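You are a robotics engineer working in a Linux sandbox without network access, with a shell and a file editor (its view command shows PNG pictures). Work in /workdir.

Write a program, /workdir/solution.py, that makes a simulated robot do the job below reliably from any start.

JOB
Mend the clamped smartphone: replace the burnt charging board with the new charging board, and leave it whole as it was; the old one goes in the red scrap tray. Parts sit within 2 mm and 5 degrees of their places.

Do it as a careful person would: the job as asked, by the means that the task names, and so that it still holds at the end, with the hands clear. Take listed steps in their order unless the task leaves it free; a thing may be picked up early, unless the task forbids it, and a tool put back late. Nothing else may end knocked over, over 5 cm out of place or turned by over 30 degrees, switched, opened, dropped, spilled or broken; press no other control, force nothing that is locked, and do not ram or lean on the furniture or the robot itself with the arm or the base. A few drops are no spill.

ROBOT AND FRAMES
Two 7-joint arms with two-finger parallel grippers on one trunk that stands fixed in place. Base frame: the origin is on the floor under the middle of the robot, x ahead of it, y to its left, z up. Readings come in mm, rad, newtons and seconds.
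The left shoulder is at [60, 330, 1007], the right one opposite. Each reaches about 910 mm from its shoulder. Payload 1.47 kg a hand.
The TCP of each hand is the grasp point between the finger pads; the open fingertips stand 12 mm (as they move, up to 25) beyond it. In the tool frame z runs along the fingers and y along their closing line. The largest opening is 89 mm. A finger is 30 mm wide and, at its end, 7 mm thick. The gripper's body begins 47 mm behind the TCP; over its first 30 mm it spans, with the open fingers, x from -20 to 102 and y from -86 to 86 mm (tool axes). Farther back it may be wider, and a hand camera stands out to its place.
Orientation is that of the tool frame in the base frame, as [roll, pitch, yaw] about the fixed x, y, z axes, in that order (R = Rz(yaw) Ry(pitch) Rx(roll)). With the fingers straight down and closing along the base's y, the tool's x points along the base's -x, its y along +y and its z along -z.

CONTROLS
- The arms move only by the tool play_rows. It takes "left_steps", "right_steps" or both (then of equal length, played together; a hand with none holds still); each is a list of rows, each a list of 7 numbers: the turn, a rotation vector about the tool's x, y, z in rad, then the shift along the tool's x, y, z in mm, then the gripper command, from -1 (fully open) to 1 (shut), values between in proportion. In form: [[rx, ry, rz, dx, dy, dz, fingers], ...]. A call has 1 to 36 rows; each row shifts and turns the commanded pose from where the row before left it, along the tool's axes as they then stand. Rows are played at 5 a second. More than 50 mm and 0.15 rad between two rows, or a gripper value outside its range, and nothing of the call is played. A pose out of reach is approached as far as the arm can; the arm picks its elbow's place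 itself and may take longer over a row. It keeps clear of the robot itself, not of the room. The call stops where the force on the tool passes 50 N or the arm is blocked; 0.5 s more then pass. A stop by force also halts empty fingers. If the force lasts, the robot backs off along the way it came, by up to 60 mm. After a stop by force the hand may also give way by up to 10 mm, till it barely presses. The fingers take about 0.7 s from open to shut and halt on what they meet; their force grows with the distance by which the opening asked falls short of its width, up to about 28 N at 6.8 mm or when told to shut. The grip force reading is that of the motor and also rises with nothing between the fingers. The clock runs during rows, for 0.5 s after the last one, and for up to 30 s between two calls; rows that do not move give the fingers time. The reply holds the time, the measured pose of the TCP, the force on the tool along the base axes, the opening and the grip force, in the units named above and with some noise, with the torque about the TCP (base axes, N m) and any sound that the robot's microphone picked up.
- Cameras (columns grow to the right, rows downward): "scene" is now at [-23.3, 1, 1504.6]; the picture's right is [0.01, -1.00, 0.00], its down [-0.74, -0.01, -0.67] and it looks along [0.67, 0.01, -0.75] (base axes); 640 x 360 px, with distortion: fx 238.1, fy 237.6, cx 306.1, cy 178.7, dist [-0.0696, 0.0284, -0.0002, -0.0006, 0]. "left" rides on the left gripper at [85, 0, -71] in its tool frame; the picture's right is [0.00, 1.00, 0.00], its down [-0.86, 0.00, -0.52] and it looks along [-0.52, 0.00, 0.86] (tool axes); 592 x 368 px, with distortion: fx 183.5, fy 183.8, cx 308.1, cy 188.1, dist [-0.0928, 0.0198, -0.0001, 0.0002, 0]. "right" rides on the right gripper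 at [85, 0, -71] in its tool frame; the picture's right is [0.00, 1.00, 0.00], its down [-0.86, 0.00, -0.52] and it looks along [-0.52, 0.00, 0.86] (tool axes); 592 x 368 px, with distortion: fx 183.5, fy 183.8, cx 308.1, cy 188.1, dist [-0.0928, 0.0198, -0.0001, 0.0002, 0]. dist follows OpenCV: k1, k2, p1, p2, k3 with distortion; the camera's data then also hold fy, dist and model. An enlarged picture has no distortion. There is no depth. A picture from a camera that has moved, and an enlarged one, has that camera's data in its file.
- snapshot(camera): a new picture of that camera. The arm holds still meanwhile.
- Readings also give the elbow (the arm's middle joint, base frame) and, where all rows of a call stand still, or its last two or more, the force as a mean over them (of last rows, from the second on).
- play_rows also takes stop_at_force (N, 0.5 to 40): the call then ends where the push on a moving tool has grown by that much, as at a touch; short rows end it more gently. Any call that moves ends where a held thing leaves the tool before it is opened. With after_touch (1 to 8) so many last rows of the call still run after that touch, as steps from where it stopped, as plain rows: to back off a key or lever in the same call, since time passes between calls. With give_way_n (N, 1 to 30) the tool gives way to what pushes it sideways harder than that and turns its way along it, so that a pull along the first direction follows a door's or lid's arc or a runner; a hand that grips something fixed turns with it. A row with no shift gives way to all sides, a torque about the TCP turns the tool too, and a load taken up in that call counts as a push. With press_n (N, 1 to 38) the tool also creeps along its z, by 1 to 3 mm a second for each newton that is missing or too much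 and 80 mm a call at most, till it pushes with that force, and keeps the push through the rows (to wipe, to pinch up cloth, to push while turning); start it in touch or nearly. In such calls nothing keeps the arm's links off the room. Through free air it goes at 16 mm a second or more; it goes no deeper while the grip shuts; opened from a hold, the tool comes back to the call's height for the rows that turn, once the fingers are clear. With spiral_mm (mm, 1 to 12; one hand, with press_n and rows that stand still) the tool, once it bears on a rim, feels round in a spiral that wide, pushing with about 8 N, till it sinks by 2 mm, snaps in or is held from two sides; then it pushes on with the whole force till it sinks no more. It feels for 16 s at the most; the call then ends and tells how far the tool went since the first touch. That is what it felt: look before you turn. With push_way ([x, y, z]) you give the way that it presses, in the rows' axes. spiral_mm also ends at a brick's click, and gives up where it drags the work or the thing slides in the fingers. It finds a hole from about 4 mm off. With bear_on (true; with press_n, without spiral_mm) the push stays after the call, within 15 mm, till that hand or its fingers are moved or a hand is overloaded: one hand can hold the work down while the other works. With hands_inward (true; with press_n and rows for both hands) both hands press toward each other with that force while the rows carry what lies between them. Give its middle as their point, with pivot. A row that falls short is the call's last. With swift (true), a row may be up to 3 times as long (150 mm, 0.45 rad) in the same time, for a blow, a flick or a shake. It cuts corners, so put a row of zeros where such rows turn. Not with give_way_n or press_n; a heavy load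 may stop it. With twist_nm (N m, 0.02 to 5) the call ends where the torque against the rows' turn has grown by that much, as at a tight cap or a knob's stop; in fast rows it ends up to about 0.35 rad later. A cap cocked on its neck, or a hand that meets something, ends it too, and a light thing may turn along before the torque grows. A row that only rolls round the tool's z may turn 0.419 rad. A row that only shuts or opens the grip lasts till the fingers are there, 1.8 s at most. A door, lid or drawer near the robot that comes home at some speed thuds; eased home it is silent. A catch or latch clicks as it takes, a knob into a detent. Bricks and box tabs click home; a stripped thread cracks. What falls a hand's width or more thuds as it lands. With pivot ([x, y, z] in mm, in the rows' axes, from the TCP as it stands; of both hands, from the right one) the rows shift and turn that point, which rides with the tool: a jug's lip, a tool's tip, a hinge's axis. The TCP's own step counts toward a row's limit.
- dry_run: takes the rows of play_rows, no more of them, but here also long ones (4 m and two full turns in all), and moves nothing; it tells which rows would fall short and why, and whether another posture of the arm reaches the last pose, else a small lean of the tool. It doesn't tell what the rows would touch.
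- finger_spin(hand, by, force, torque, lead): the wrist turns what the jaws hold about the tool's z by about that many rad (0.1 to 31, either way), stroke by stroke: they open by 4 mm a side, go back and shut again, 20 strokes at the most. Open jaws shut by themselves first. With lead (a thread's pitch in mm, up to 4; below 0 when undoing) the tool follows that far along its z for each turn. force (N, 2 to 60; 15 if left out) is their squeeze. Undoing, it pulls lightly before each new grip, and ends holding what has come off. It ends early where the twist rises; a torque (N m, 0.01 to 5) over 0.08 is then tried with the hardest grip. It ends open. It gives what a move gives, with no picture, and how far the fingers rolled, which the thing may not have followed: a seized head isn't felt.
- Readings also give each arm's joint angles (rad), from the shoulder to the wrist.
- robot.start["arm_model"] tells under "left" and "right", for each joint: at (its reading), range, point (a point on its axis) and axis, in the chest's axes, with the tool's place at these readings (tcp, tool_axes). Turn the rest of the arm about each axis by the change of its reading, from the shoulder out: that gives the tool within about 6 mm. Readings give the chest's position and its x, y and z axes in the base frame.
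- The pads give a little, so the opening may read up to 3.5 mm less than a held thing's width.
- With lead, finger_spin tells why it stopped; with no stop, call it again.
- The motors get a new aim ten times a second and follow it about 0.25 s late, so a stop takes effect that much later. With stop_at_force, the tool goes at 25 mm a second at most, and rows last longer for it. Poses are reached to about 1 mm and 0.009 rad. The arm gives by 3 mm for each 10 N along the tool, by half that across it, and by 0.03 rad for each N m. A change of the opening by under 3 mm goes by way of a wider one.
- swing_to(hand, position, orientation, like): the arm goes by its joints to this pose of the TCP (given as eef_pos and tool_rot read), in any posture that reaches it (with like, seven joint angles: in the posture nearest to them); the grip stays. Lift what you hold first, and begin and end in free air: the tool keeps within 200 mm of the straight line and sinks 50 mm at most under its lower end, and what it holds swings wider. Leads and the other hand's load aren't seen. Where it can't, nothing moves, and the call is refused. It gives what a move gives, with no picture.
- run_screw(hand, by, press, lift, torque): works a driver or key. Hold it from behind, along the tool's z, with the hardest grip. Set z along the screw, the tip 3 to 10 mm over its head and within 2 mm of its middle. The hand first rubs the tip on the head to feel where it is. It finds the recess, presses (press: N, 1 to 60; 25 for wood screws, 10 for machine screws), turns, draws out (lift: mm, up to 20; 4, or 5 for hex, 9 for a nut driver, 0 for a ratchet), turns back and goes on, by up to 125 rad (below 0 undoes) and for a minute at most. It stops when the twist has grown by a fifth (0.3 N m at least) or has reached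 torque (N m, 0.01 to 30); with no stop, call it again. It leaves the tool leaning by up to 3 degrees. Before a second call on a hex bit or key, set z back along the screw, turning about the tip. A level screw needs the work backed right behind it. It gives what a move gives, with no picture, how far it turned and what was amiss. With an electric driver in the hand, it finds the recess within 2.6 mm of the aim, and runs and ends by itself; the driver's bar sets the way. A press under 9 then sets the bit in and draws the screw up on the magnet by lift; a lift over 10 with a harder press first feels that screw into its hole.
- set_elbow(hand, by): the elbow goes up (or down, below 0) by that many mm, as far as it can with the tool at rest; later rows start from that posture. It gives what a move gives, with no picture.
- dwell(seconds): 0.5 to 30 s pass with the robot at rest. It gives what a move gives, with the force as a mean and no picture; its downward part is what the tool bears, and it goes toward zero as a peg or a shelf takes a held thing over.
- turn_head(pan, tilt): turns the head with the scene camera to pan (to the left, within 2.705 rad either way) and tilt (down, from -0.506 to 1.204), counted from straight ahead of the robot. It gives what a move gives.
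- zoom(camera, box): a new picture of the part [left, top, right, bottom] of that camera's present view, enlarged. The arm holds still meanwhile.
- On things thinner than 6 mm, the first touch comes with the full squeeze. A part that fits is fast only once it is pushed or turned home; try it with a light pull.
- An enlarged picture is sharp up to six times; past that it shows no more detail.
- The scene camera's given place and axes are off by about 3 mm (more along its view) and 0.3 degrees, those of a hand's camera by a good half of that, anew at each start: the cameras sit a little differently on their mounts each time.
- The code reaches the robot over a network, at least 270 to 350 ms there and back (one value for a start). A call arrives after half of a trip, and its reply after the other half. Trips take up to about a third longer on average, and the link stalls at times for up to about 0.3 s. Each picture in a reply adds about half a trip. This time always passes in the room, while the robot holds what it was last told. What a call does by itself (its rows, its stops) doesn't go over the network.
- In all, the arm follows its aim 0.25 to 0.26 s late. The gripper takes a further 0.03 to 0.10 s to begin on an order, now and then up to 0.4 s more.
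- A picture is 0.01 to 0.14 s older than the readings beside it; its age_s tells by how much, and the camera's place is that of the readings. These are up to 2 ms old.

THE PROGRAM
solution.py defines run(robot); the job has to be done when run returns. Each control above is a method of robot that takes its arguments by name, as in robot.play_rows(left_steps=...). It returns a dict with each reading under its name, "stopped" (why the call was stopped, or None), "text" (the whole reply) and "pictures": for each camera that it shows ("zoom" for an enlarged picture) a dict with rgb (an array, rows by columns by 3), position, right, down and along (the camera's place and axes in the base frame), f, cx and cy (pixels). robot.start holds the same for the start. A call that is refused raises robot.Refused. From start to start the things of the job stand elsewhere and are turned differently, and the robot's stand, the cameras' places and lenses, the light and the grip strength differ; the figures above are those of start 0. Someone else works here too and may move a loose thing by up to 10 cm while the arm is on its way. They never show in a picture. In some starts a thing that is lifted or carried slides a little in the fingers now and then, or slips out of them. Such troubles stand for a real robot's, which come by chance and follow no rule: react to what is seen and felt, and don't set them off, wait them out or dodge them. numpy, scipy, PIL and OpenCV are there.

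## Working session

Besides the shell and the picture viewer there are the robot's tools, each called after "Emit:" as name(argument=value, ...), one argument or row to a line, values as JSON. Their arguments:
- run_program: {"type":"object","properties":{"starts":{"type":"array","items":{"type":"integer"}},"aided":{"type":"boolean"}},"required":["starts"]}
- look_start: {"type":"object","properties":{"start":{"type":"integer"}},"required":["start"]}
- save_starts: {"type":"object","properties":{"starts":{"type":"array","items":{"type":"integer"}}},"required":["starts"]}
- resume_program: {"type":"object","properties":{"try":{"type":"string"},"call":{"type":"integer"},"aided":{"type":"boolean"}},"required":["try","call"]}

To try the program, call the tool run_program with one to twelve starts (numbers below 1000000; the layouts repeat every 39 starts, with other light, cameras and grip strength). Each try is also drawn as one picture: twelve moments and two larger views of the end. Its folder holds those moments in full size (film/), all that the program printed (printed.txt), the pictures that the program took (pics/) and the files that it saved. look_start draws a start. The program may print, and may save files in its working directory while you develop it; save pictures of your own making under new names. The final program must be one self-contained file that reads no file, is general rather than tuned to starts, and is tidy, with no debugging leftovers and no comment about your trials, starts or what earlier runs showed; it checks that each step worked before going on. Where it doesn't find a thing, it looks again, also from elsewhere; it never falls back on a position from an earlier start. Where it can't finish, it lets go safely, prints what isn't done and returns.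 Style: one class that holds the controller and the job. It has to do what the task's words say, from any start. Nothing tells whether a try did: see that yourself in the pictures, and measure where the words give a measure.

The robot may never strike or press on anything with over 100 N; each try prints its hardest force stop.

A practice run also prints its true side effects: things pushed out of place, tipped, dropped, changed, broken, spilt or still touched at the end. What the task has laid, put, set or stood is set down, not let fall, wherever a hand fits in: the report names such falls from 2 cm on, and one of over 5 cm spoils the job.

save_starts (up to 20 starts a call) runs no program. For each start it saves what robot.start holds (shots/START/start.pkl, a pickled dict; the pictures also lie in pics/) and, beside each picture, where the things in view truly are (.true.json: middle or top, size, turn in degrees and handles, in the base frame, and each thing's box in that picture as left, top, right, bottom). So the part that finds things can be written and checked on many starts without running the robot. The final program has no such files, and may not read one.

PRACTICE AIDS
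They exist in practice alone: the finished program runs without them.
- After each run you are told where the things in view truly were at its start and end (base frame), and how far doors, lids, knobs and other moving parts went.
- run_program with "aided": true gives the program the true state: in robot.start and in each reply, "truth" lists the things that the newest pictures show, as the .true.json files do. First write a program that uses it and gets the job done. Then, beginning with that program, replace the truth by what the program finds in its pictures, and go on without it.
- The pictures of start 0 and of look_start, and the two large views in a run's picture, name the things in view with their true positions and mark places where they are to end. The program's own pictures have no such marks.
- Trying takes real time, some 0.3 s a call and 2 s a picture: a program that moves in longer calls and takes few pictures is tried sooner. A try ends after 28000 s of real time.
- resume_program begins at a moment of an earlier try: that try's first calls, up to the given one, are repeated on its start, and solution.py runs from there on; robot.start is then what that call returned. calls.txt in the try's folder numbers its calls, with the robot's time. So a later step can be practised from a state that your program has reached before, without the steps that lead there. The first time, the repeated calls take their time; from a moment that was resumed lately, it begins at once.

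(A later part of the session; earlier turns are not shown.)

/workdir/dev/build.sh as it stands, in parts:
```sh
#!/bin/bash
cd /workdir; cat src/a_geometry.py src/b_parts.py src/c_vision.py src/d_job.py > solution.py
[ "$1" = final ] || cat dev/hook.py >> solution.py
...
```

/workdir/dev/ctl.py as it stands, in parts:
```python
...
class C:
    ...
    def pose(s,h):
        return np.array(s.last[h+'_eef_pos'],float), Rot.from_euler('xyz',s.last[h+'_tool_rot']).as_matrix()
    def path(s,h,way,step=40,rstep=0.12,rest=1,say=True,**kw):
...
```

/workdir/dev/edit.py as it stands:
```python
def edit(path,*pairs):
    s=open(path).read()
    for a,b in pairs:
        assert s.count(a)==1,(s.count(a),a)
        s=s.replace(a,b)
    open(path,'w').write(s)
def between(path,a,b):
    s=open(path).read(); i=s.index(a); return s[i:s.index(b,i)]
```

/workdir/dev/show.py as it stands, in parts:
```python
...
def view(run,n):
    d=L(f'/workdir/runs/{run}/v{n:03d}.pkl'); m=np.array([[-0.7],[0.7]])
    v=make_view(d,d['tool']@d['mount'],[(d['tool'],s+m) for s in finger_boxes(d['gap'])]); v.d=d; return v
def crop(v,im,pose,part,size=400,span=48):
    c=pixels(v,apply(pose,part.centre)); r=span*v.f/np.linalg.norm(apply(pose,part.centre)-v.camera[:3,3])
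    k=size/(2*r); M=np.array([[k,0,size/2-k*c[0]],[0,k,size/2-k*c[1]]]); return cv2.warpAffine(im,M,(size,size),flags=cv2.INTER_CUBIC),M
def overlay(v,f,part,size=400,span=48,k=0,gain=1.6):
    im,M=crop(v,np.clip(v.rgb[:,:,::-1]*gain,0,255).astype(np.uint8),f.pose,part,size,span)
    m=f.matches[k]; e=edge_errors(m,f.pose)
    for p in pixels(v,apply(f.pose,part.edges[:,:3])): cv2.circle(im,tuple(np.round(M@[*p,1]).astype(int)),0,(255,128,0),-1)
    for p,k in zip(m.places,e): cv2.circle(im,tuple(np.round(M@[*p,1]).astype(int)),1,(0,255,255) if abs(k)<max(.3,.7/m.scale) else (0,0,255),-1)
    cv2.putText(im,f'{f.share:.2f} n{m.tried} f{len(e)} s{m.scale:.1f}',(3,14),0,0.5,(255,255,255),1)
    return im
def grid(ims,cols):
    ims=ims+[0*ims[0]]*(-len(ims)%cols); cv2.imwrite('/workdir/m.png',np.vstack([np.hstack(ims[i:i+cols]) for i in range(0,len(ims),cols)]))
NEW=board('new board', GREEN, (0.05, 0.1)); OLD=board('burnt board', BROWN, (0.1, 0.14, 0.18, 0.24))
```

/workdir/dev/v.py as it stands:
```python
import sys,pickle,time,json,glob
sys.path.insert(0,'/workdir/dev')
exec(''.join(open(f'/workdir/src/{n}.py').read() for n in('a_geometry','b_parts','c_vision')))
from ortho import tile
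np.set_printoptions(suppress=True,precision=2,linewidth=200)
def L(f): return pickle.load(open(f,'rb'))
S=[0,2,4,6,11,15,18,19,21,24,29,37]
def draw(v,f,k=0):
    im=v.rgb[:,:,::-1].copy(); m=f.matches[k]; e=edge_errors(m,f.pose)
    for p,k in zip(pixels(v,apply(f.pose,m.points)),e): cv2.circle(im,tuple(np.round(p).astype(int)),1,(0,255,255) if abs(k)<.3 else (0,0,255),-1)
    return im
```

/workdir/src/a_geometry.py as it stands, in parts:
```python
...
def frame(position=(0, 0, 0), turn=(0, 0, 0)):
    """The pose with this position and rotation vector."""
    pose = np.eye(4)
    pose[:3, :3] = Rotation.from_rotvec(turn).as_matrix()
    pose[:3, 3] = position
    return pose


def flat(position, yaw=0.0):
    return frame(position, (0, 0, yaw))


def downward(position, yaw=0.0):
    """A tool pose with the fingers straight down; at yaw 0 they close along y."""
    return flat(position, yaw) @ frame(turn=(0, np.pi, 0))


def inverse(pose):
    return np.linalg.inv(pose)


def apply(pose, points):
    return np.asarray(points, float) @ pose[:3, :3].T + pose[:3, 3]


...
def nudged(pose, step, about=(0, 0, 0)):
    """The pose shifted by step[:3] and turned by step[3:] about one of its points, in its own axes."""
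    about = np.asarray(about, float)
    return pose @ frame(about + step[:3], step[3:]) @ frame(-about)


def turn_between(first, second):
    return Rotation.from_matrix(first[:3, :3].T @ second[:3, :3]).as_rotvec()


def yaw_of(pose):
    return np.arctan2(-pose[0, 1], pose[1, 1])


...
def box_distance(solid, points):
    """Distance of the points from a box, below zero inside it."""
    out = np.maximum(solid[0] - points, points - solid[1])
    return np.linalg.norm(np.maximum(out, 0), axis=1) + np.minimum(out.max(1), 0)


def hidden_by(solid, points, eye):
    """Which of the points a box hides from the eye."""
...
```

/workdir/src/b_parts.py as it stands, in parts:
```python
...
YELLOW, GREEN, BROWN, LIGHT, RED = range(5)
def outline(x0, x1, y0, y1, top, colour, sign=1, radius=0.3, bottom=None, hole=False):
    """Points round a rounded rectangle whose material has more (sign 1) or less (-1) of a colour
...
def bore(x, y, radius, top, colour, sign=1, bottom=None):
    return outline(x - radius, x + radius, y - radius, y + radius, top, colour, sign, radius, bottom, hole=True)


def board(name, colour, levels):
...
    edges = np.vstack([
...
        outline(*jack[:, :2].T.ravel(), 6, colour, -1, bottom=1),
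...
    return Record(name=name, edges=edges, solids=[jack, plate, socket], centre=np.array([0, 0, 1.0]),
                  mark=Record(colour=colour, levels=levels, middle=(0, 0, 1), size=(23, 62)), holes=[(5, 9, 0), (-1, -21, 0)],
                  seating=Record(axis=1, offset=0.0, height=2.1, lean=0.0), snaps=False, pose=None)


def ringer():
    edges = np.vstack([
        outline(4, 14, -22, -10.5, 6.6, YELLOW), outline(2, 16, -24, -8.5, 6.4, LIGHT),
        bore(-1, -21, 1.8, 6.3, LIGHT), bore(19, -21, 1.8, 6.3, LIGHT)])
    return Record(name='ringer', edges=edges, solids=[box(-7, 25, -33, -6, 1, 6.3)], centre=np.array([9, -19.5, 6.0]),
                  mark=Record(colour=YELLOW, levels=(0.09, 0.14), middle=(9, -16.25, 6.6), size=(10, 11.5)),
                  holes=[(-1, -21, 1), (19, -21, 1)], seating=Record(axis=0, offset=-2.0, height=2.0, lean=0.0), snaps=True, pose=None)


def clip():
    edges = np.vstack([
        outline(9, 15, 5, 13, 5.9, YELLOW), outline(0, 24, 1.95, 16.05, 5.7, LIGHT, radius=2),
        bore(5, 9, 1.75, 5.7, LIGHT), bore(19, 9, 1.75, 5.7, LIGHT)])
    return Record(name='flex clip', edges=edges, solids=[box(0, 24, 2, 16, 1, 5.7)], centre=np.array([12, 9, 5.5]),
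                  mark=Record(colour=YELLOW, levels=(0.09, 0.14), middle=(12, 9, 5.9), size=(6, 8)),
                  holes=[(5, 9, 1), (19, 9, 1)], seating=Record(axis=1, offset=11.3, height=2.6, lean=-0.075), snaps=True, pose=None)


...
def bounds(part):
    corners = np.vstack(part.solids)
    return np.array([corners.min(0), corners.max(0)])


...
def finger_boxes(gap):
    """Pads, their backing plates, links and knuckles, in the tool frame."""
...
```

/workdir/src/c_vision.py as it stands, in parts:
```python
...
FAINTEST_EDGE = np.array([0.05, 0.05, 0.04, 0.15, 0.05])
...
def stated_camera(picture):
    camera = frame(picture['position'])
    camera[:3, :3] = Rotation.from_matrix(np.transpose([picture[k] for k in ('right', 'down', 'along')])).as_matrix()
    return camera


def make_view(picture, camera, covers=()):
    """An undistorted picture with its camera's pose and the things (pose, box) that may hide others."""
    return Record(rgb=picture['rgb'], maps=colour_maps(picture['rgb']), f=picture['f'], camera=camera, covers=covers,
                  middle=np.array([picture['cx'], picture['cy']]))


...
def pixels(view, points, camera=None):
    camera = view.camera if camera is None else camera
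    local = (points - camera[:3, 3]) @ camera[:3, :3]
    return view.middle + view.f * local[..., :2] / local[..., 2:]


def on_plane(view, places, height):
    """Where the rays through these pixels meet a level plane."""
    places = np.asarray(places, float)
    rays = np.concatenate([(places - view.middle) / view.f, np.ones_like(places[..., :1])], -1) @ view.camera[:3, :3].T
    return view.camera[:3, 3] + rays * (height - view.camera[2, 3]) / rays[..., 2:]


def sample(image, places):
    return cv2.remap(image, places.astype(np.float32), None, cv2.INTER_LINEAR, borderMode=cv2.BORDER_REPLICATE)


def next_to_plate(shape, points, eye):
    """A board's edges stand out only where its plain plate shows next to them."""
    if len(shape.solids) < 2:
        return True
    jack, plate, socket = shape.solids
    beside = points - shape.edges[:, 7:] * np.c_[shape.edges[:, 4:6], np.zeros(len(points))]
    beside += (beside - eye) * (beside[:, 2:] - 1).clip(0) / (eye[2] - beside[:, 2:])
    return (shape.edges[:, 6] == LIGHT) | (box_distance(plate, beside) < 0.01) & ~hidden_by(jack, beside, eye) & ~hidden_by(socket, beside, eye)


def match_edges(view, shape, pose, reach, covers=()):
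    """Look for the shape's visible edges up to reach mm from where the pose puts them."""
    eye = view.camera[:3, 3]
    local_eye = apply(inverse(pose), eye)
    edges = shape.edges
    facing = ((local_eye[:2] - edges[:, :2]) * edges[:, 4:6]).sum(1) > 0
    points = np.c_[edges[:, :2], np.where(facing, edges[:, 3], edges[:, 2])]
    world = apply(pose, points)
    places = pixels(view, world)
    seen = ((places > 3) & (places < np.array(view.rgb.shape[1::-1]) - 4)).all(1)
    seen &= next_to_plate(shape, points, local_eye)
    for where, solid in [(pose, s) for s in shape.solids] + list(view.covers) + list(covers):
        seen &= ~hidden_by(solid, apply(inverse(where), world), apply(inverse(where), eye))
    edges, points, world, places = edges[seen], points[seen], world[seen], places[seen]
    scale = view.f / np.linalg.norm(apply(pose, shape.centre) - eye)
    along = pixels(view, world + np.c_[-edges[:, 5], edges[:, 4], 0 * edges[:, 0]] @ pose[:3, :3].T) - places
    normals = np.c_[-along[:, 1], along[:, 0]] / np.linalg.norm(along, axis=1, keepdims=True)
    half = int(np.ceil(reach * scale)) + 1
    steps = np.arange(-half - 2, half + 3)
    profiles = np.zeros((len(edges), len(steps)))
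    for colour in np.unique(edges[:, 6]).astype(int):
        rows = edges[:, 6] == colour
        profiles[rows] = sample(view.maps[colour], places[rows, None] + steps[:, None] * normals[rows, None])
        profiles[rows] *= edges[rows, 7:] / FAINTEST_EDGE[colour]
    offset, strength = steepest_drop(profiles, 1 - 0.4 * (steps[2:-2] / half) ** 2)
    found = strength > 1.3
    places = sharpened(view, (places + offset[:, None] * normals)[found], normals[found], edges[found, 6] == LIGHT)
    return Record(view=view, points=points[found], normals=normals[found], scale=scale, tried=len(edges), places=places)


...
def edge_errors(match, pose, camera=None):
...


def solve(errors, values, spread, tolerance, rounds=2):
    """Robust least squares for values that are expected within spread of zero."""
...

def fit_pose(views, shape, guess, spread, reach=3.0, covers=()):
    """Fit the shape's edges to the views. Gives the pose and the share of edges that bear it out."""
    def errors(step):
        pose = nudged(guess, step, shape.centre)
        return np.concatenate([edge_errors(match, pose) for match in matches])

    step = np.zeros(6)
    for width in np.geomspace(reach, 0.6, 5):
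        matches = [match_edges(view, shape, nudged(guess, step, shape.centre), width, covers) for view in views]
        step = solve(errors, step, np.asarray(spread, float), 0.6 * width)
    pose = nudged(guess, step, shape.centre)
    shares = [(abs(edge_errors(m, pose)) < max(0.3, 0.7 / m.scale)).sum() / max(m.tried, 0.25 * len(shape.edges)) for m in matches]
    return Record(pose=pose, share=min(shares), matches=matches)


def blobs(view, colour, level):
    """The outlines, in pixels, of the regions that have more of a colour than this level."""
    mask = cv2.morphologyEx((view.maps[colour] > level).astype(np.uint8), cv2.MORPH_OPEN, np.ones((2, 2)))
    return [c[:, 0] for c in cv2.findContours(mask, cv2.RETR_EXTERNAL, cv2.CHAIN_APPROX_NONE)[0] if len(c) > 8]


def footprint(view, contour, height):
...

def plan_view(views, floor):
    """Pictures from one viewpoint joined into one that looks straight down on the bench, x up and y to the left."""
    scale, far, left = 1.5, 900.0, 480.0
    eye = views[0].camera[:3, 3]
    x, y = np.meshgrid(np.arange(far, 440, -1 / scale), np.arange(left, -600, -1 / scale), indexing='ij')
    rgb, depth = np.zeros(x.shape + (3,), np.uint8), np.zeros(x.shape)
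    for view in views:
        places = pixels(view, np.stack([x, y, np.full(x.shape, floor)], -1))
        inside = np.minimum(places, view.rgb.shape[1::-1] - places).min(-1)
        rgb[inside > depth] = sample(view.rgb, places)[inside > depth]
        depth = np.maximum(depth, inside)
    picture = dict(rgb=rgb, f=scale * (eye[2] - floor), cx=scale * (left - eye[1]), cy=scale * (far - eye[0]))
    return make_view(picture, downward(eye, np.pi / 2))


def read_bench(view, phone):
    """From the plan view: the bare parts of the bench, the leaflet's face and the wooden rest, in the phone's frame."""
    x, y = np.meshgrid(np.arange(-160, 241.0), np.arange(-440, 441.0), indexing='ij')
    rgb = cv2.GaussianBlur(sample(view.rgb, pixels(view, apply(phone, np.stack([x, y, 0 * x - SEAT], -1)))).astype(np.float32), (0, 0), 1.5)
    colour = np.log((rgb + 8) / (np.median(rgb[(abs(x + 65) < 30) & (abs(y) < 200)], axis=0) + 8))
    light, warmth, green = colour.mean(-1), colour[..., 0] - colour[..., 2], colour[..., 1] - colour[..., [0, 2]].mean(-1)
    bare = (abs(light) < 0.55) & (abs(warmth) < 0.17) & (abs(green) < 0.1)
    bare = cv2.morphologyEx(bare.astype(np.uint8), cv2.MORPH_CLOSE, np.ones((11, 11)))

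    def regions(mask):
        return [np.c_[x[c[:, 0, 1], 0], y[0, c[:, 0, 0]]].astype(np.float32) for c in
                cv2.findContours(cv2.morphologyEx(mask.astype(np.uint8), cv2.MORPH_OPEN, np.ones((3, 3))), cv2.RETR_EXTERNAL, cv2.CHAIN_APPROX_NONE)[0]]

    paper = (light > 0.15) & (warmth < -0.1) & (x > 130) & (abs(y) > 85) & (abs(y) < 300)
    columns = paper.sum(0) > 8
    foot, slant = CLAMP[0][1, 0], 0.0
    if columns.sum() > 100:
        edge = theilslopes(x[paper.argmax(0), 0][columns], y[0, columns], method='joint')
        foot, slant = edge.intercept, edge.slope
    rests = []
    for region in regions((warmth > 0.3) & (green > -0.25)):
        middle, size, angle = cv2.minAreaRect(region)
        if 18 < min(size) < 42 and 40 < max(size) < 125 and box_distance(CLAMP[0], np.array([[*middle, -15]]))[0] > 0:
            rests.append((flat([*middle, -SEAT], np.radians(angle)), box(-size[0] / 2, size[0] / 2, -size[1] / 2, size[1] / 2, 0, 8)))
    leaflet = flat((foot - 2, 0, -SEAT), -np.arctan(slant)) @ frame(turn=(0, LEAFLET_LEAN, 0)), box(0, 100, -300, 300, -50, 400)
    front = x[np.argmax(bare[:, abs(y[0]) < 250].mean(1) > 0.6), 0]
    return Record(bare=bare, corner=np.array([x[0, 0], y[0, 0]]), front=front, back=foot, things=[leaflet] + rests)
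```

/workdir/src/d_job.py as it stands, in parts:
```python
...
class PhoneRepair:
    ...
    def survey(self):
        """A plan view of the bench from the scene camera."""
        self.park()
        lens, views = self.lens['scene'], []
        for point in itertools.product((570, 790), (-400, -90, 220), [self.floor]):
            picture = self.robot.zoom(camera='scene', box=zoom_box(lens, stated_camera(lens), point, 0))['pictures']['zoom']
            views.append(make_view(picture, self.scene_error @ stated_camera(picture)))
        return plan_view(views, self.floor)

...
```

```bash
cd /workdir && ls runs/018_start5/v2[6-9]*.pkl | xargs -n1 basename | tr '\n' ' '; python - <<'E'
exec(open('/workdir/dev/show.py').read())
ims=[]
g=flat((740.39,-225.3,740.01),np.radians(-32.5))
for n in (128,132):
    v=view('018_start8',n)
    f=fit_pose([v],NEW,g,[3,3,0.01,1e-3,1e-3,0.1],3.0); ims.append(overlay(v,f,NEW,400,42)); print(f.pose[:3,3],f.share,v.d['tool'][:3,3],v.d['position'],v.camera[:3,3],v.d.get('age_s'), turn_between(v.camera,stated_camera(v.d))*1000)
    f=fit_pose([v],NEW,g,[8,8,8,.25,.25,.25],3.0); print(f.pose[:3,3],f.share)
import os
fs=sorted(glob.glob('runs/018_start5/v2[6-9]*.pkl'))[-7:-3]
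R=ringer()
for f in fs:
    v=view('018_start5',int(f[-7:-4])); ims.append(crop(v,np.clip(v.rgb[:,:,::-1]*1.6,0,255).astype(np.uint8),flat((574,-90,741)),R,400,50)[0])
grid(ims,3)
E
```

```text
v261.pkl v273.pkl v275.pkl v286.pkl v288.pkl v299.pkl [ 740.39 -225.3   740.01] 0.994413407821229 [ 658.9 -218.8  829.4] [ 658.5 -133.5  900.8] [ 658.16 -132.66  899.12] 0.023 [-0.98 -9.29  1.15]
[ 740.32 -225.22  740.17] 0.994413407821229
[ 740.02 -225.81  740.01] 1.0 [ 754.1 -200.   786.2] [ 682.1 -154.   857.1] [ 681.14 -154.07  855.83] 0.034 [-0.66 -8.5   0.83]
[ 740.03 -225.85  739.98] 1.0
```

View /workdir/m.png

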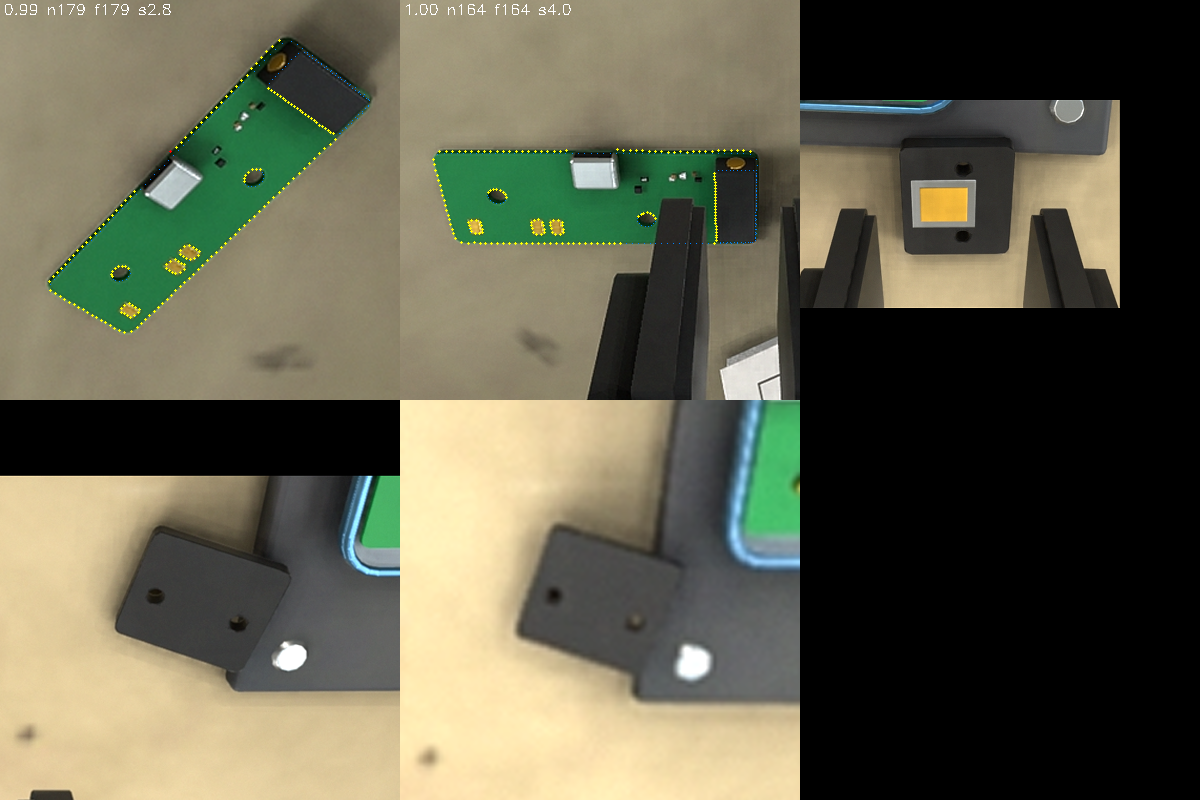

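```bash
cd /workdir && cp -r src src_v1 && python - <<'E'
import sys; sys.path.insert(0,'dev')
from edit import *
P='src/c_vision.py'
edit(P,(between(P,"def next_to_plate(","    half = int(np.ceil"),'''def next_to_plate(board, points, eye):
    """A board's edges stand out only where its plain plate shows next to them."""
    jack, plate, socket = board.solids
    beside = points - board.edges[:, 7:] * np.c_[board.edges[:, 4:6], np.zeros(len(points))]
    beside += (beside - eye) * (beside[:, 2:] - 1).clip(0) / (eye[2] - beside[:, 2:])
    plain = (box_distance(plate, beside) < 0.01) & ~hidden_by(jack, beside, eye) & ~hidden_by(socket, beside, eye)
    return plain | (board.edges[:, 6] == LIGHT)


def visible_edges(view, shape, pose, covers=()):
    """The edge points that the view shows of the shape in this pose: their rows, points, pixels and normals in the picture."""
    eye = view.camera[:3, 3]
    local_eye = apply(inverse(pose), eye)
    from_above = local_eye[2] > 0
    edges = shape.edges if from_above else shape.back
    facing = ((local_eye[:2] - edges[:, :2]) * edges[:, 4:6]).sum(1) > 0
    points = np.c_[edges[:, :2], np.where(facing, edges[:, 3], edges[:, 2])]
    world = apply(pose, points)
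    places = pixels(view, world)
    seen = ((places > 3) & (places < np.array(view.rgb.shape[1::-1]) - 4)).all(1)
    if from_above and len(shape.solids) > 1:
        seen &= next_to_plate(shape, points, local_eye)
    for where, solid in [(pose, solid) for solid in shape.solids] + list(view.covers) + list(covers):
        seen &= ~hidden_by(solid, apply(inverse(where), world), apply(inverse(where), eye))
    along = pixels(view, world + np.c_[-edges[:, 5], edges[:, 4], 0 * edges[:, 0]] @ pose[:3, :3].T) - places
    normals = np.c_[-along[:, 1], along[:, 0]] / np.linalg.norm(along, axis=1, keepdims=True) * (1 if from_above else -1)
    return edges[seen], points[seen], places[seen], normals[seen]


def match_edges(view, shape, pose, reach, covers=()):
    """Look for the shape's visible edges up to reach mm from where the pose puts them."""
    edges, points, places, normals = visible_edges(view, shape, pose, covers)
    scale = view.f / np.linalg.norm(apply(pose, shape.centre) - view.camera[:3, 3])
'''),
(between(P,"def fit_pose(","def blobs("),'''def fit_pose(views, shape, guess, spread, reach=3.0, covers=()):
    """Fit the shape's edges to the views. Gives the pose and the share of edges that bear it out.
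    Of several views, each may have its camera a little off its place."""
    def poses(values):
        pose = nudged(guess, values[:6], shape.centre)
        return [frame(view.camera[:3, :3] @ off) @ pose for view, off in zip(views, values[6:].reshape(-1, 3))] or [pose]

    def errors(values):
        return np.concatenate([edge_errors(match, pose) for match, pose in zip(matches, poses(values))])

    spread = np.array([*spread, *[0.3, 0.3, 1.5] * len(views) * (len(views) > 1)], float)
    values = np.zeros(len(spread))
    for width in np.geomspace(reach, 0.6, 5):
        matches = [match_edges(view, shape, pose, width, covers) for view, pose in zip(views, poses(values))]
        values = solve(errors, values, spread, 0.6 * width)
    shares = [(abs(edge_errors(match, pose)) < max(0.3, 0.7 / match.scale)).sum() / max(match.tried, 0.4 * len(shape.edges))
              for match, pose in zip(matches, poses(values))]
    return Record(pose=nudged(guess, values[:6], shape.centre), share=min(shares), matches=matches)


'''),
(between(P,"def plan_view(","def read_bench("),'''def plan_view(views, floor, area, scale):
    """Pictures from one viewpoint joined into one that looks straight down on an area, x up and y to the left."""
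    (near, right), (far, left) = area
    eye = views[0].camera[:3, 3]
    x, y = np.meshgrid(np.arange(far, near, -1 / scale), np.arange(left, right, -1 / scale), indexing='ij')
    rgb, depth = np.zeros(x.shape + (3,), np.uint8), np.full(x.shape, -np.inf)
    for view in views:
        places = pixels(view, np.stack([x, y, np.full(x.shape, floor)], -1))
        inside = np.minimum(places, view.rgb.shape[1::-1] - places).min(-1)
        rgb[inside > depth] = sample(view.rgb, places)[inside > depth]
        depth = np.maximum(depth, inside)
    picture = dict(rgb=rgb, f=scale * (eye[2] - floor), cx=scale * (left - eye[1]), cy=scale * (far - eye[0]))
    return make_view(picture, downward(eye, np.pi / 2))


def search(view, part, place, radius, floor, count):
    """Try the part in every attitude within a radius of a place; the poses whose edges agree best with the view."""
    @functools.lru_cache
    def contrast(colour, direction):
        along, across = (abs(k) if n else k for n, k in enumerate(
            slopes[colour] @ (np.cos(angle), np.sin(angle)) for angle in (direction * np.pi / 8, (direction + 4) * np.pi / 8)))
        return cv2.GaussianBlur(cv2.dilate(np.clip(along - across, 0, 1).astype(np.float32), np.ones((2, 2))), (3, 3), 0)

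    margin = radius + 50
    plan = plan_view([view], floor + 10, place[:2] + np.array([[-margin], [margin]]), 1.0)
    slopes = [-3 * np.dstack(np.gradient(image)[::-1]) / faintest for image, faintest in zip(plan.maps, FAINTEST_EDGE)]
    extent, found = bounds(part), []
    tilts = [(0, 0, 0), (np.pi, 0, 0)] + [sign * axis * angle for angle in np.radians([22, 45, 75, 105, 135, 158])
                                          for axis in np.eye(3)[:2] for sign in (1, -1)]
    for tilt, yaw, support in itertools.product(tilts, np.radians(np.arange(0, 360, 10)), (floor + 1, floor + 17)):
        pose = flat((0, 0, 0), yaw) @ frame(turn=tilt)
        pose[:3, 3] = (*place[:2], support + abs(pose[2, :3]) @ np.ptp(extent, axis=0) / 2)
        edges, _, places, normals = (each[::3] for each in visible_edges(plan, part, pose @ frame(-extent.mean(0))))
        directions = np.round(np.arctan2(*(normals * edges[:, 7:]).T[::-1]) * 8 / np.pi).astype(int) % 16
        score = np.zeros((2 * radius, 2 * radius), np.float32)
        for colour, direction, (column, row) in zip(edges[:, 6].astype(int), directions, np.round(places - radius).astype(int).clip(0, 100)):
            score += contrast(colour, direction)[row:row + 2 * radius, column:column + 2 * radius]
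        _, best, _, shift = cv2.minMaxLoc(score)
        pose[:3, 3] = on_plane(plan, pixels(plan, pose[:3, 3]) + shift - radius, pose[2, 3])
        found.append((best / max(len(edges), 0.15 * len(part.edges)), pose))
    poses = []
    for _, pose in sorted(found, key=lambda each: -each[0]):
        if len(poses) < count and all(np.linalg.norm((pose - other)[:3, 3]) / 15 + np.linalg.norm(turn_between(pose, other)) > 0.7 for other in poses):
            poses.append(pose)
    return [pose @ frame(-extent.mean(0)) for pose in poses]


'''))
P='src/b_parts.py'
edit(P,
("    return Record(name=name, edges=edges,","    back = np.vstack([outline(*plate[:, :2].T.ravel(), 0, colour, radius=2, bottom=1),\n                      bore(5, 9, 1.85, 0, colour, bottom=1), bore(-1, -21, 1.85, 0, colour, bottom=1)])\n    return Record(name=name, edges=edges, back=back,"),
("    return Record(name='ringer', edges=edges,","    back = np.vstack([outline(-7, 25, -33, -6, 1, LIGHT, -1, radius=2, bottom=6.3), bore(-1, -21, 1.8, 1, LIGHT), bore(19, -21, 1.8, 1, LIGHT)])\n    return Record(name='ringer', edges=edges, back=back,"),
("    return Record(name='flex clip', edges=edges,","    back = np.vstack([outline(0, 24, 1.95, 16.05, 1, LIGHT, radius=2), bore(5, 9, 1.75, 1, LIGHT), bore(19, 9, 1.75, 1, LIGHT)])\n    return Record(name='flex clip', edges=edges, back=back,"))
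edit('src/d_job.py',("return plan_view(views, self.floor)","return plan_view(views, self.floor, ((440, -600), (900, 480)), 1.5)"))
E
python dev/tfit.py x=1; cat > dev/tsearch.py <<'E'
exec(open('/workdir/dev/show.py').read())
from PIL import Image
def view2(run,n,pic):
    d=L(f'/workdir/runs/{run}/v{n:03d}.pkl'); d['rgb']=np.array(Image.open(f'/workdir/runs/{run}/pics/{pic}_zoom.png').convert('RGB')); m=np.array([[-0.7],[0.7]])
    v=make_view(d,d['tool']@d['mount'],[(d['tool'],s+m) for s in finger_boxes(d['gap'])]); v.d=d; return v
ANY=[8,8,8,.25,.25,.25]
def test(v,part,place,radius,count=16):
    t=time.time(); ps=search(v,part,np.array(place,float),radius,740,count); t1=time.time()-t
    fs=[fit_pose([v],part,p,ANY,3.0) for p in ps]
    print(part.name,radius,'%.1fs %.1fs'%(t1,time.time()-t-t1))
    for k,f in sorted(enumerate(fs),key=lambda e:-e[1].share)[:4]: print('   ',k,'%.2f'%f.share,apply(f.pose,bounds(part).mean(0)),'%.0f'%np.degrees(np.arccos(f.pose[2,2])),'%.0f'%np.degrees(yaw_of(f.pose)))
    f=max(fs,key=lambda f:f.share); return overlay(v,f,part,400,45)
if __name__=='__main__':
    R=ringer(); ims=[]
    ims.append(test(view('018_start5',273),R,(590,-100),25))
    ims.append(test(view('018_start5',275),R,(610,-70),110))
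    ims.append(test(view('018_start5',261),R,(590,-100),25))
    ims.append(test(view2('015_start2',267,307),NEW,(570,-50),25))
    ims.append(test(view2('015_start2',269,309),NEW,(600,-50),110))
    ims.append(test(view('018_start5',273),R,(625,-70),25))
    grid(ims,3)
E
python dev/tsearch.py
```

```text
[-0.22  0.01  0.91  0.9  -0.02 -0.13  0.18  0.86] [0.66 0.89 1.42 0.06 0.33 0.38 0.49 0.08]
ringer 25 3.4s 0.5s
    0 0.87 [ 582.73 -109.58  746.85] 163 -12
    2 0.87 [ 582.74 -109.59  746.83] 163 -12
    3 0.87 [ 582.74 -109.59  746.83] 163 -12
    9 0.87 [ 582.75 -109.61  746.79] 163 -12
ringer 110 7.4s 0.5s
    3 0.70 [ 581.77 -108.43  750.24] 163 -13
    5 0.69 [ 581.65 -108.29  750.8 ] 163 -12
    0 0.69 [ 581.72 -108.37  750.52] 163 -12
    2 0.69 [ 581.66 -108.29  750.82] 163 -12
ringer 25 2.5s 0.4s
    7 0.97 [582.82 -98.64 746.14] 162 3
    0 0.96 [583.25 -98.64 746.93] 16 3
    3 0.96 [583.3  -98.64 747.06] 16 3
    4 0.96 [583.22 -98.65 746.84] 16 3
new board 25 4.1s 0.6s
    0 1.00 [560.74 -53.6  743.14] 179 11
    1 1.00 [560.74 -53.59 743.16] 179 11
    5 1.00 [560.74 -53.56 743.22] 179 11
    7 1.00 [560.74 -53.57 743.2 ] 179 11
new board 110 8.5s 0.5s
    6 0.89 [559.84 -54.18 742.  ] 176 -169
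    0 0.88 [559.8  -54.01 741.8 ] 176 -169
    1 0.88 [560.34 -53.92 741.74] 176 11
    2 0.88 [559.8  -53.95 742.  ] 176 -169
ringer 25 2.4s 0.3s
    3 0.33 [608.18 -70.14 752.88] 69 115
    2 0.28 [608.36 -69.39 752.38] 69 -90
    5 0.27 [609.79 -68.57 750.84] 125 72
    10 0.23 [605.97 -77.53 754.89] 131 -177
```

View /workdir/m.png

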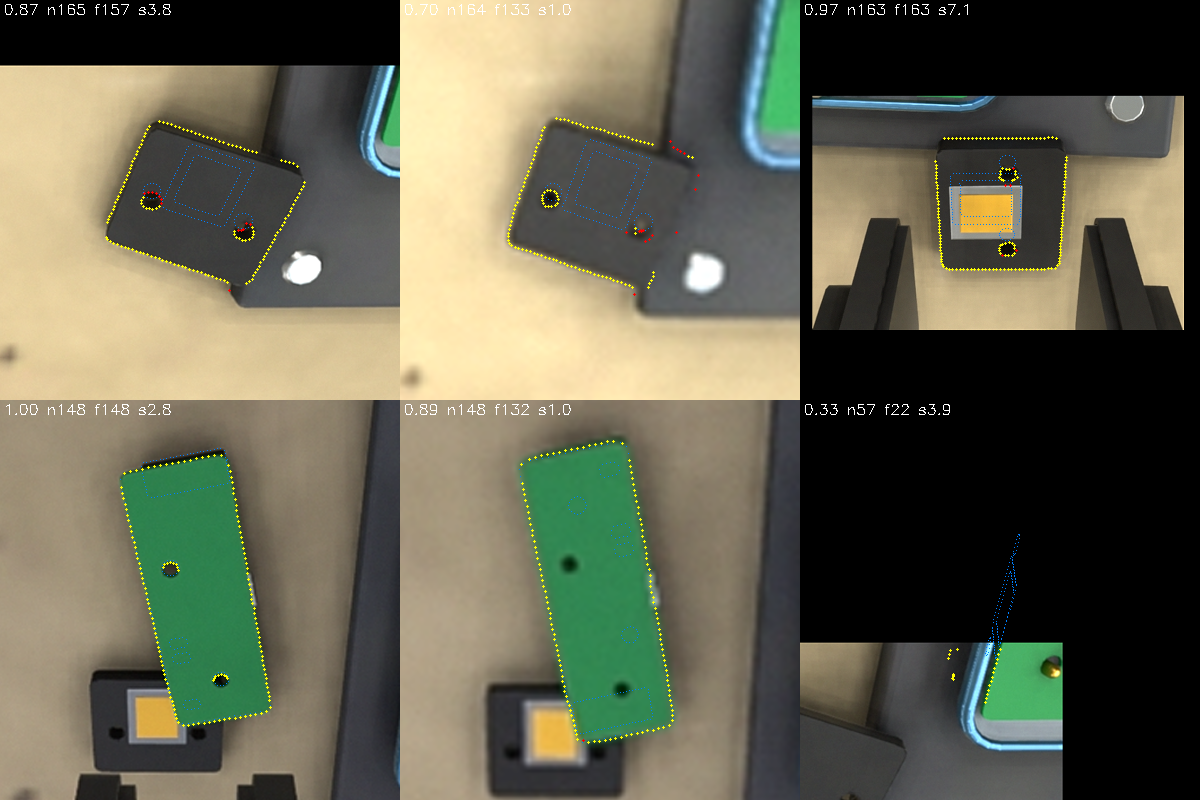

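```bash
cd /workdir && ls && ls src src_v1 dev && wc -l src/*.py && cat dev/build.sh && cat src/a_geometry.py
```

```text
dev
m.png
pics
runs
shots
solution.py
src
src_v1
start0
dev:
base.py
build.sh
cal0.py
cal_s0_right.npy
collect.py
ctl.py
drift.py
edit.py
hook.py
kin.py
log.sh
o1.py
o2.py
o3.py
ortho.py
show.py
t1.py
t2.py
t3.py
t4.py
t5.py
t6.py
t7.py
tfit.py
tres.py
tsearch.py
up.py
v.py

src:
a_geometry.py
b_parts.py
c_vision.py
d_job.py

src_v1:
a_geometry.py
b_parts.py
c_vision.py
d_job.py
   91 src/a_geometry.py
  138 src/b_parts.py
  283 src/c_vision.py
  613 src/d_job.py
 1125 total
#!/bin/bash
cd /workdir; cat src/a_geometry.py src/b_parts.py src/c_vision.py src/d_job.py > solution.py
[ "$1" = final ] || cat dev/hook.py >> solution.py
python -c "import solution" && python -m pyflakes solution.py 2>/dev/null | head; wc -l solution.py
"""Replace the burnt charging board of the clamped phone.

Lengths are in mm and poses are 4 x 4 matrices in the robot's base frame. Every part is described
in the phone's own frame as it sits there (origin: middle of the board's underside, x towards the
battery, z up), so a part is home when its pose equals the phone's.
"""
import functools
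import itertools
from types import SimpleNamespace as Record

import cv2
import numpy as np
from scipy.spatial.transform import Rotation
from scipy.stats import theilslopes

# ---------------------------------------------------------------- geometry


def frame(position=(0, 0, 0), turn=(0, 0, 0)):
    """The pose with this position and rotation vector."""
    pose = np.eye(4)
    pose[:3, :3] = Rotation.from_rotvec(turn).as_matrix()
    pose[:3, 3] = position
    return pose


def flat(position, yaw=0.0):
    return frame(position, (0, 0, yaw))


def downward(position, yaw=0.0):
    """A tool pose with the fingers straight down; at yaw 0 they close along y."""
    return flat(position, yaw) @ frame(turn=(0, np.pi, 0))


def inverse(pose):
    return np.linalg.inv(pose)


def apply(pose, points):
    return np.asarray(points, float) @ pose[:3, :3].T + pose[:3, 3]


def raised(pose, height):
    return frame((0, 0, height)) @ pose


def nudged(pose, step, about=(0, 0, 0)):
    """The pose shifted by step[:3] and turned by step[3:] about one of its points, in its own axes."""
    about = np.asarray(about, float)
    return pose @ frame(about + step[:3], step[3:]) @ frame(-about)


def turn_between(first, second):
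    return Rotation.from_matrix(first[:3, :3].T @ second[:3, :3]).as_rotvec()


def yaw_of(pose):
    return np.arctan2(-pose[0, 1], pose[1, 1])


def lean_of(pose):
    return np.arccos(min(1.0, abs(pose[2, 2])))


def box(x0, x1, y0, y1, z0, z1):
    return np.array([[x0, y0, z0], [x1, y1, z1]], float)


def box_points(solid, spacing):
    """A grid of points on the faces of a box."""
    axes = [np.linspace(a, b, int(np.ceil((b - a) / spacing)) + 1) for a, b in solid.T]
    points = np.stack(np.meshgrid(*axes), -1).reshape(-1, 3)
    return points[((points == solid[0]) | (points == solid[1])).any(1)]


def box_distance(solid, points):
    """Distance of the points from a box, below zero inside it."""
    out = np.maximum(solid[0] - points, points - solid[1])
    return np.linalg.norm(np.maximum(out, 0), axis=1) + np.minimum(out.max(1), 0)


def hidden_by(solid, points, eye):
    """Which of the points a box hides from the eye."""
    way = eye - points
    way = way / np.linalg.norm(way, axis=1, keepdims=True) + 1e-9
    first, second = (solid[0] - points) / way, (solid[1] - points) / way
    enter, leave = np.minimum(first, second).max(1), np.maximum(first, second).min(1)
    return leave - np.maximum(enter, 0) > 0.6
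```

```bash
cd /workdir && cat src/b_parts.py
```

```text
# ---------------------------------------------------------------- the things of the job

YELLOW, GREEN, BROWN, LIGHT, RED = range(5)


def outline(x0, x1, y0, y1, top, colour, sign=1, radius=0.3, bottom=None, hole=False):
    """Points round a rounded rectangle whose material has more (sign 1) or less (-1) of a colour
    than what lies beside it. A row holds x, y, top, bottom, the wall's normal, colour and sign."""
    corners = np.array([[x1, y1], [x0, y1], [x0, y0], [x1, y0]]) - radius * np.array([[1, 1], [-1, 1], [-1, -1], [1, -1]])
    spacing = max(0.7, (x1 - x0 + y1 - y0) / 70)
    rows = []
    for k, (start, end) in enumerate(zip(corners, np.roll(corners, -1, 0))):
        arc, side = int(radius * 1.8 / spacing), int(np.linalg.norm(end - start) / spacing)
        places = [(start, (k + (i + 0.5) / arc) * np.pi / 2) for i in range(arc)]
        places += [(start + (end - start) * (i + 0.5) / side, (k + 1) * np.pi / 2) for i in range(side)]
        for point, angle in places:
            normal = np.array([np.cos(angle), np.sin(angle)])
            rows.append([*(point + radius * normal), top, top if bottom is None else bottom,
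                         *(-normal if hole else normal), colour, sign])
    return np.array(rows)


def bore(x, y, radius, top, colour, sign=1, bottom=None):
    return outline(x - radius, x + radius, y - radius, y + radius, top, colour, sign, radius, bottom, hole=True)


def board(name, colour, levels):
    plate, jack, socket = box(-11.45, 11.45, -31.9, 31.9, 0, 1), box(-11, 7, 23.8, 31.7, 1, 6), box(-12, -4.8, -4.3, 4.3, 1, 3.7)
    edges = np.vstack([
        outline(*plate[:, :2].T.ravel(), 1, colour, radius=2, bottom=0),
        outline(*jack[:, :2].T.ravel(), 6, colour, -1, bottom=1),
        bore(5, 9, 1.85, 1, colour, bottom=0), bore(-1, -21, 1.85, 1, colour, bottom=0),
        *[outline(5, 9, y - 1.3, y + 1.3, 1.1, LIGHT) for y in (-26.8, -13.8, -9.8)]])
    back = np.vstack([outline(*plate[:, :2].T.ravel(), 0, colour, radius=2, bottom=1),
                      bore(5, 9, 1.85, 0, colour, bottom=1), bore(-1, -21, 1.85, 0, colour, bottom=1)])
    return Record(name=name, edges=edges, back=back, solids=[jack, plate, socket], centre=np.array([0, 0, 1.0]),
                  mark=Record(colour=colour, levels=levels, middle=(0, 0, 1), size=(23, 62)), holes=[(5, 9, 0), (-1, -21, 0)],
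                  seating=Record(axis=1, offset=0.0, height=2.1, lean=0.0), snaps=False, pose=None)


def ringer():
    edges = np.vstack([
        outline(4, 14, -22, -10.5, 6.6, YELLOW), outline(2, 16, -24, -8.5, 6.4, LIGHT),
        bore(-1, -21, 1.8, 6.3, LIGHT), bore(19, -21, 1.8, 6.3, LIGHT)])
    back = np.vstack([outline(-7, 25, -33, -6, 1, LIGHT, -1, radius=2, bottom=6.3), bore(-1, -21, 1.8, 1, LIGHT), bore(19, -21, 1.8, 1, LIGHT)])
    return Record(name='ringer', edges=edges, back=back, solids=[box(-7, 25, -33, -6, 1, 6.3)], centre=np.array([9, -19.5, 6.0]),
                  mark=Record(colour=YELLOW, levels=(0.09, 0.14), middle=(9, -16.25, 6.6), size=(10, 11.5)),
                  holes=[(-1, -21, 1), (19, -21, 1)], seating=Record(axis=0, offset=-2.0, height=2.0, lean=0.0), snaps=True, pose=None)


def clip():
    edges = np.vstack([
        outline(9, 15, 5, 13, 5.9, YELLOW), outline(0, 24, 1.95, 16.05, 5.7, LIGHT, radius=2),
        bore(5, 9, 1.75, 5.7, LIGHT), bore(19, 9, 1.75, 5.7, LIGHT)])
    back = np.vstack([outline(0, 24, 1.95, 16.05, 1, LIGHT, radius=2), bore(5, 9, 1.75, 1, LIGHT), bore(19, 9, 1.75, 1, LIGHT)])
    return Record(name='flex clip', edges=edges, back=back, solids=[box(0, 24, 2, 16, 1, 5.7)], centre=np.array([12, 9, 5.5]),
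                  mark=Record(colour=YELLOW, levels=(0.09, 0.14), middle=(12, 9, 5.9), size=(6, 8)),
                  holes=[(5, 9, 1), (19, 9, 1)], seating=Record(axis=1, offset=11.3, height=2.6, lean=-0.075), snaps=True, pose=None)


BENCH = 740.0      # nominal height of the bench, checked by touch
SEAT = 20.0        # the clamp holds the board's seat this far above the bench
PIN_TOP = 4.3
CLAMP = [box(-27, 153, -75, 75, -20, -12), box(-14.5, 141, -37.5, 37.5, -12, 1), box(50, 114, -51, 51, -12, 1.2),
         box(70, 94, -90, -51, -20, 4), box(35.5, 102, -28, 28, 1, 2.8), box(24, 110, 5, 13, 1, 3.1), box(104, 138, -33, 33, 1, 5)]
PINS = [box(x - 1.6, x + 1.6, y - 1.6, y + 1.6, 0, PIN_TOP) for x, y in ((5, 9), (-1, -21), (19, 9), (19, -21))]
CLAMP += [box(x - 4, x + 4, y - 4, y + 4, -12, -10.5) for x in (-15, 141) for y in (-64, 64)]
TRAY_SIZE, TRAY_FLOOR = (85, 110), 4.0
TRAY_WALLS = [box(-43, -38, -55, 55, 0, 20), box(38, 43, -55, 55, 0, 20), box(-43, 43, -55, -50, 0, 20), box(-43, 43, 50, 55, 0, 20)]
LEAFLET_LEAN = 0.26


def bounds(part):
    corners = np.vstack(part.solids)
    return np.array([corners.min(0), corners.max(0)])


# ---------------------------------------------------------------- the hand

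SIDE = {'left': 1, 'right': -1}
ELBOW_UP = [0.0, 0.0, 0.0, 2.1, 0.0, 1.3, -1.4]
STRETCH = 634.0    # shoulder to wrist, a little short of a straight arm
FULL_GAP = 89.0
SQUEEZE = 5.5      # how much less than a part's width the fingers are asked for


def fingertip(gap):
    """How far the fingertips stand beyond the TCP; they swing on links."""
    return np.sqrt(54.7 ** 2 - (gap / 2 - 9) ** 2) - 29.4


def finger_boxes(gap):
    """Pads, their backing plates, links and knuckles, in the tool frame."""
    tip, inner = fingertip(gap), gap / 2
    one = [box(-12.5, 12.5, inner, inner + 7, -15, tip), box(-15, 15, inner, inner + 7, -15, tip - 1.5),
           box(-9, 9, inner + 7, inner + 13.5, -15, tip - 6), box(-15, 15, inner + 1, inner + 19, -47, -15),
           box(-8, 8, inner + 19, inner + 52, -62, -28)]
    return one + [np.sort(solid * (1, -1, 1), axis=0) for solid in one]


@functools.lru_cache
def hand_points(gap):
    """Points all over the hand: close together at the fingertips, sparse on its body and camera."""
    fingers = finger_boxes(gap)
    body = [box(-32, 32, -52, 52, -160, -47), box(76, 112, -18, 18, -122, -65), box(-56, -25, -18, 18, -122, -83)]
    tips = np.vstack([box_points(solid, 2.5) for solid in fingers if solid[1, 2] > 0])
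    return np.vstack([tips[tips[:, 2] > fingertip(gap) - 9]] + [box_points(solid, 20) for solid in fingers + body])


def make_grip(part, axis, offset, height, lean, flip):
    """A way to hold the part's first solid, closing along its x (axis 0) or y (axis 1): the fingertips'
    middle stands offset along the solid and at this height, and the hand leans about the closing line."""
    solid = part.solids[0]
    width = solid[1, axis] - solid[0, axis]
    opening = width + 5
    tips = flat([*solid.mean(0)[:2], height], 0.0 if axis else np.pi / 2) @ frame((offset, 0, 0), (0, lean, 0)) @ downward((0, 0, 0), flip)
    inside = np.stack(np.meshgrid(*[np.linspace(a, b, 1 if k == axis else 15) for k, (a, b) in enumerate(solid.T)]), -1)
    face = apply(inverse(tips), inside.reshape(-1, 3))
    area = np.mean((abs(face[:, 0]) < 13.5) & (face[:, 2] < -0.9)) * np.prod(solid[1] - solid[0]) / width
    return Record(tool=tips @ frame((0, 0, -max(fingertip(width), fingertip(opening)))), axis=axis, width=width,
                  opening=opening, area=area, lean=lean, seating=False)


def seating_grips(part):
    """The two grips, half a turn apart, with which the fingers have room inside the phone."""
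    grips = [make_grip(part, flip=flip, **vars(part.seating)) for flip in (np.pi, 0.0)]
    for grip in grips:
        grip.seating = True
    return grips


def other_grips(part):
    """Grips that only serve to fetch a part from an awkward place, the firmest first."""
    grips = [make_grip(part, axis, offset, 1 + room + 12.5 * abs(np.sin(lean)), lean, flip) for axis, offset, room, lean, flip in
             itertools.product((0, 1), np.arange(-16, 17, 2.0), (1.0, 1.8), np.arange(-6, 7) / 10, (np.pi, 0.0))]
    return sorted((grip for grip in grips if grip.area > 9), key=lambda grip: abs(grip.lean) - np.log(grip.area))
```

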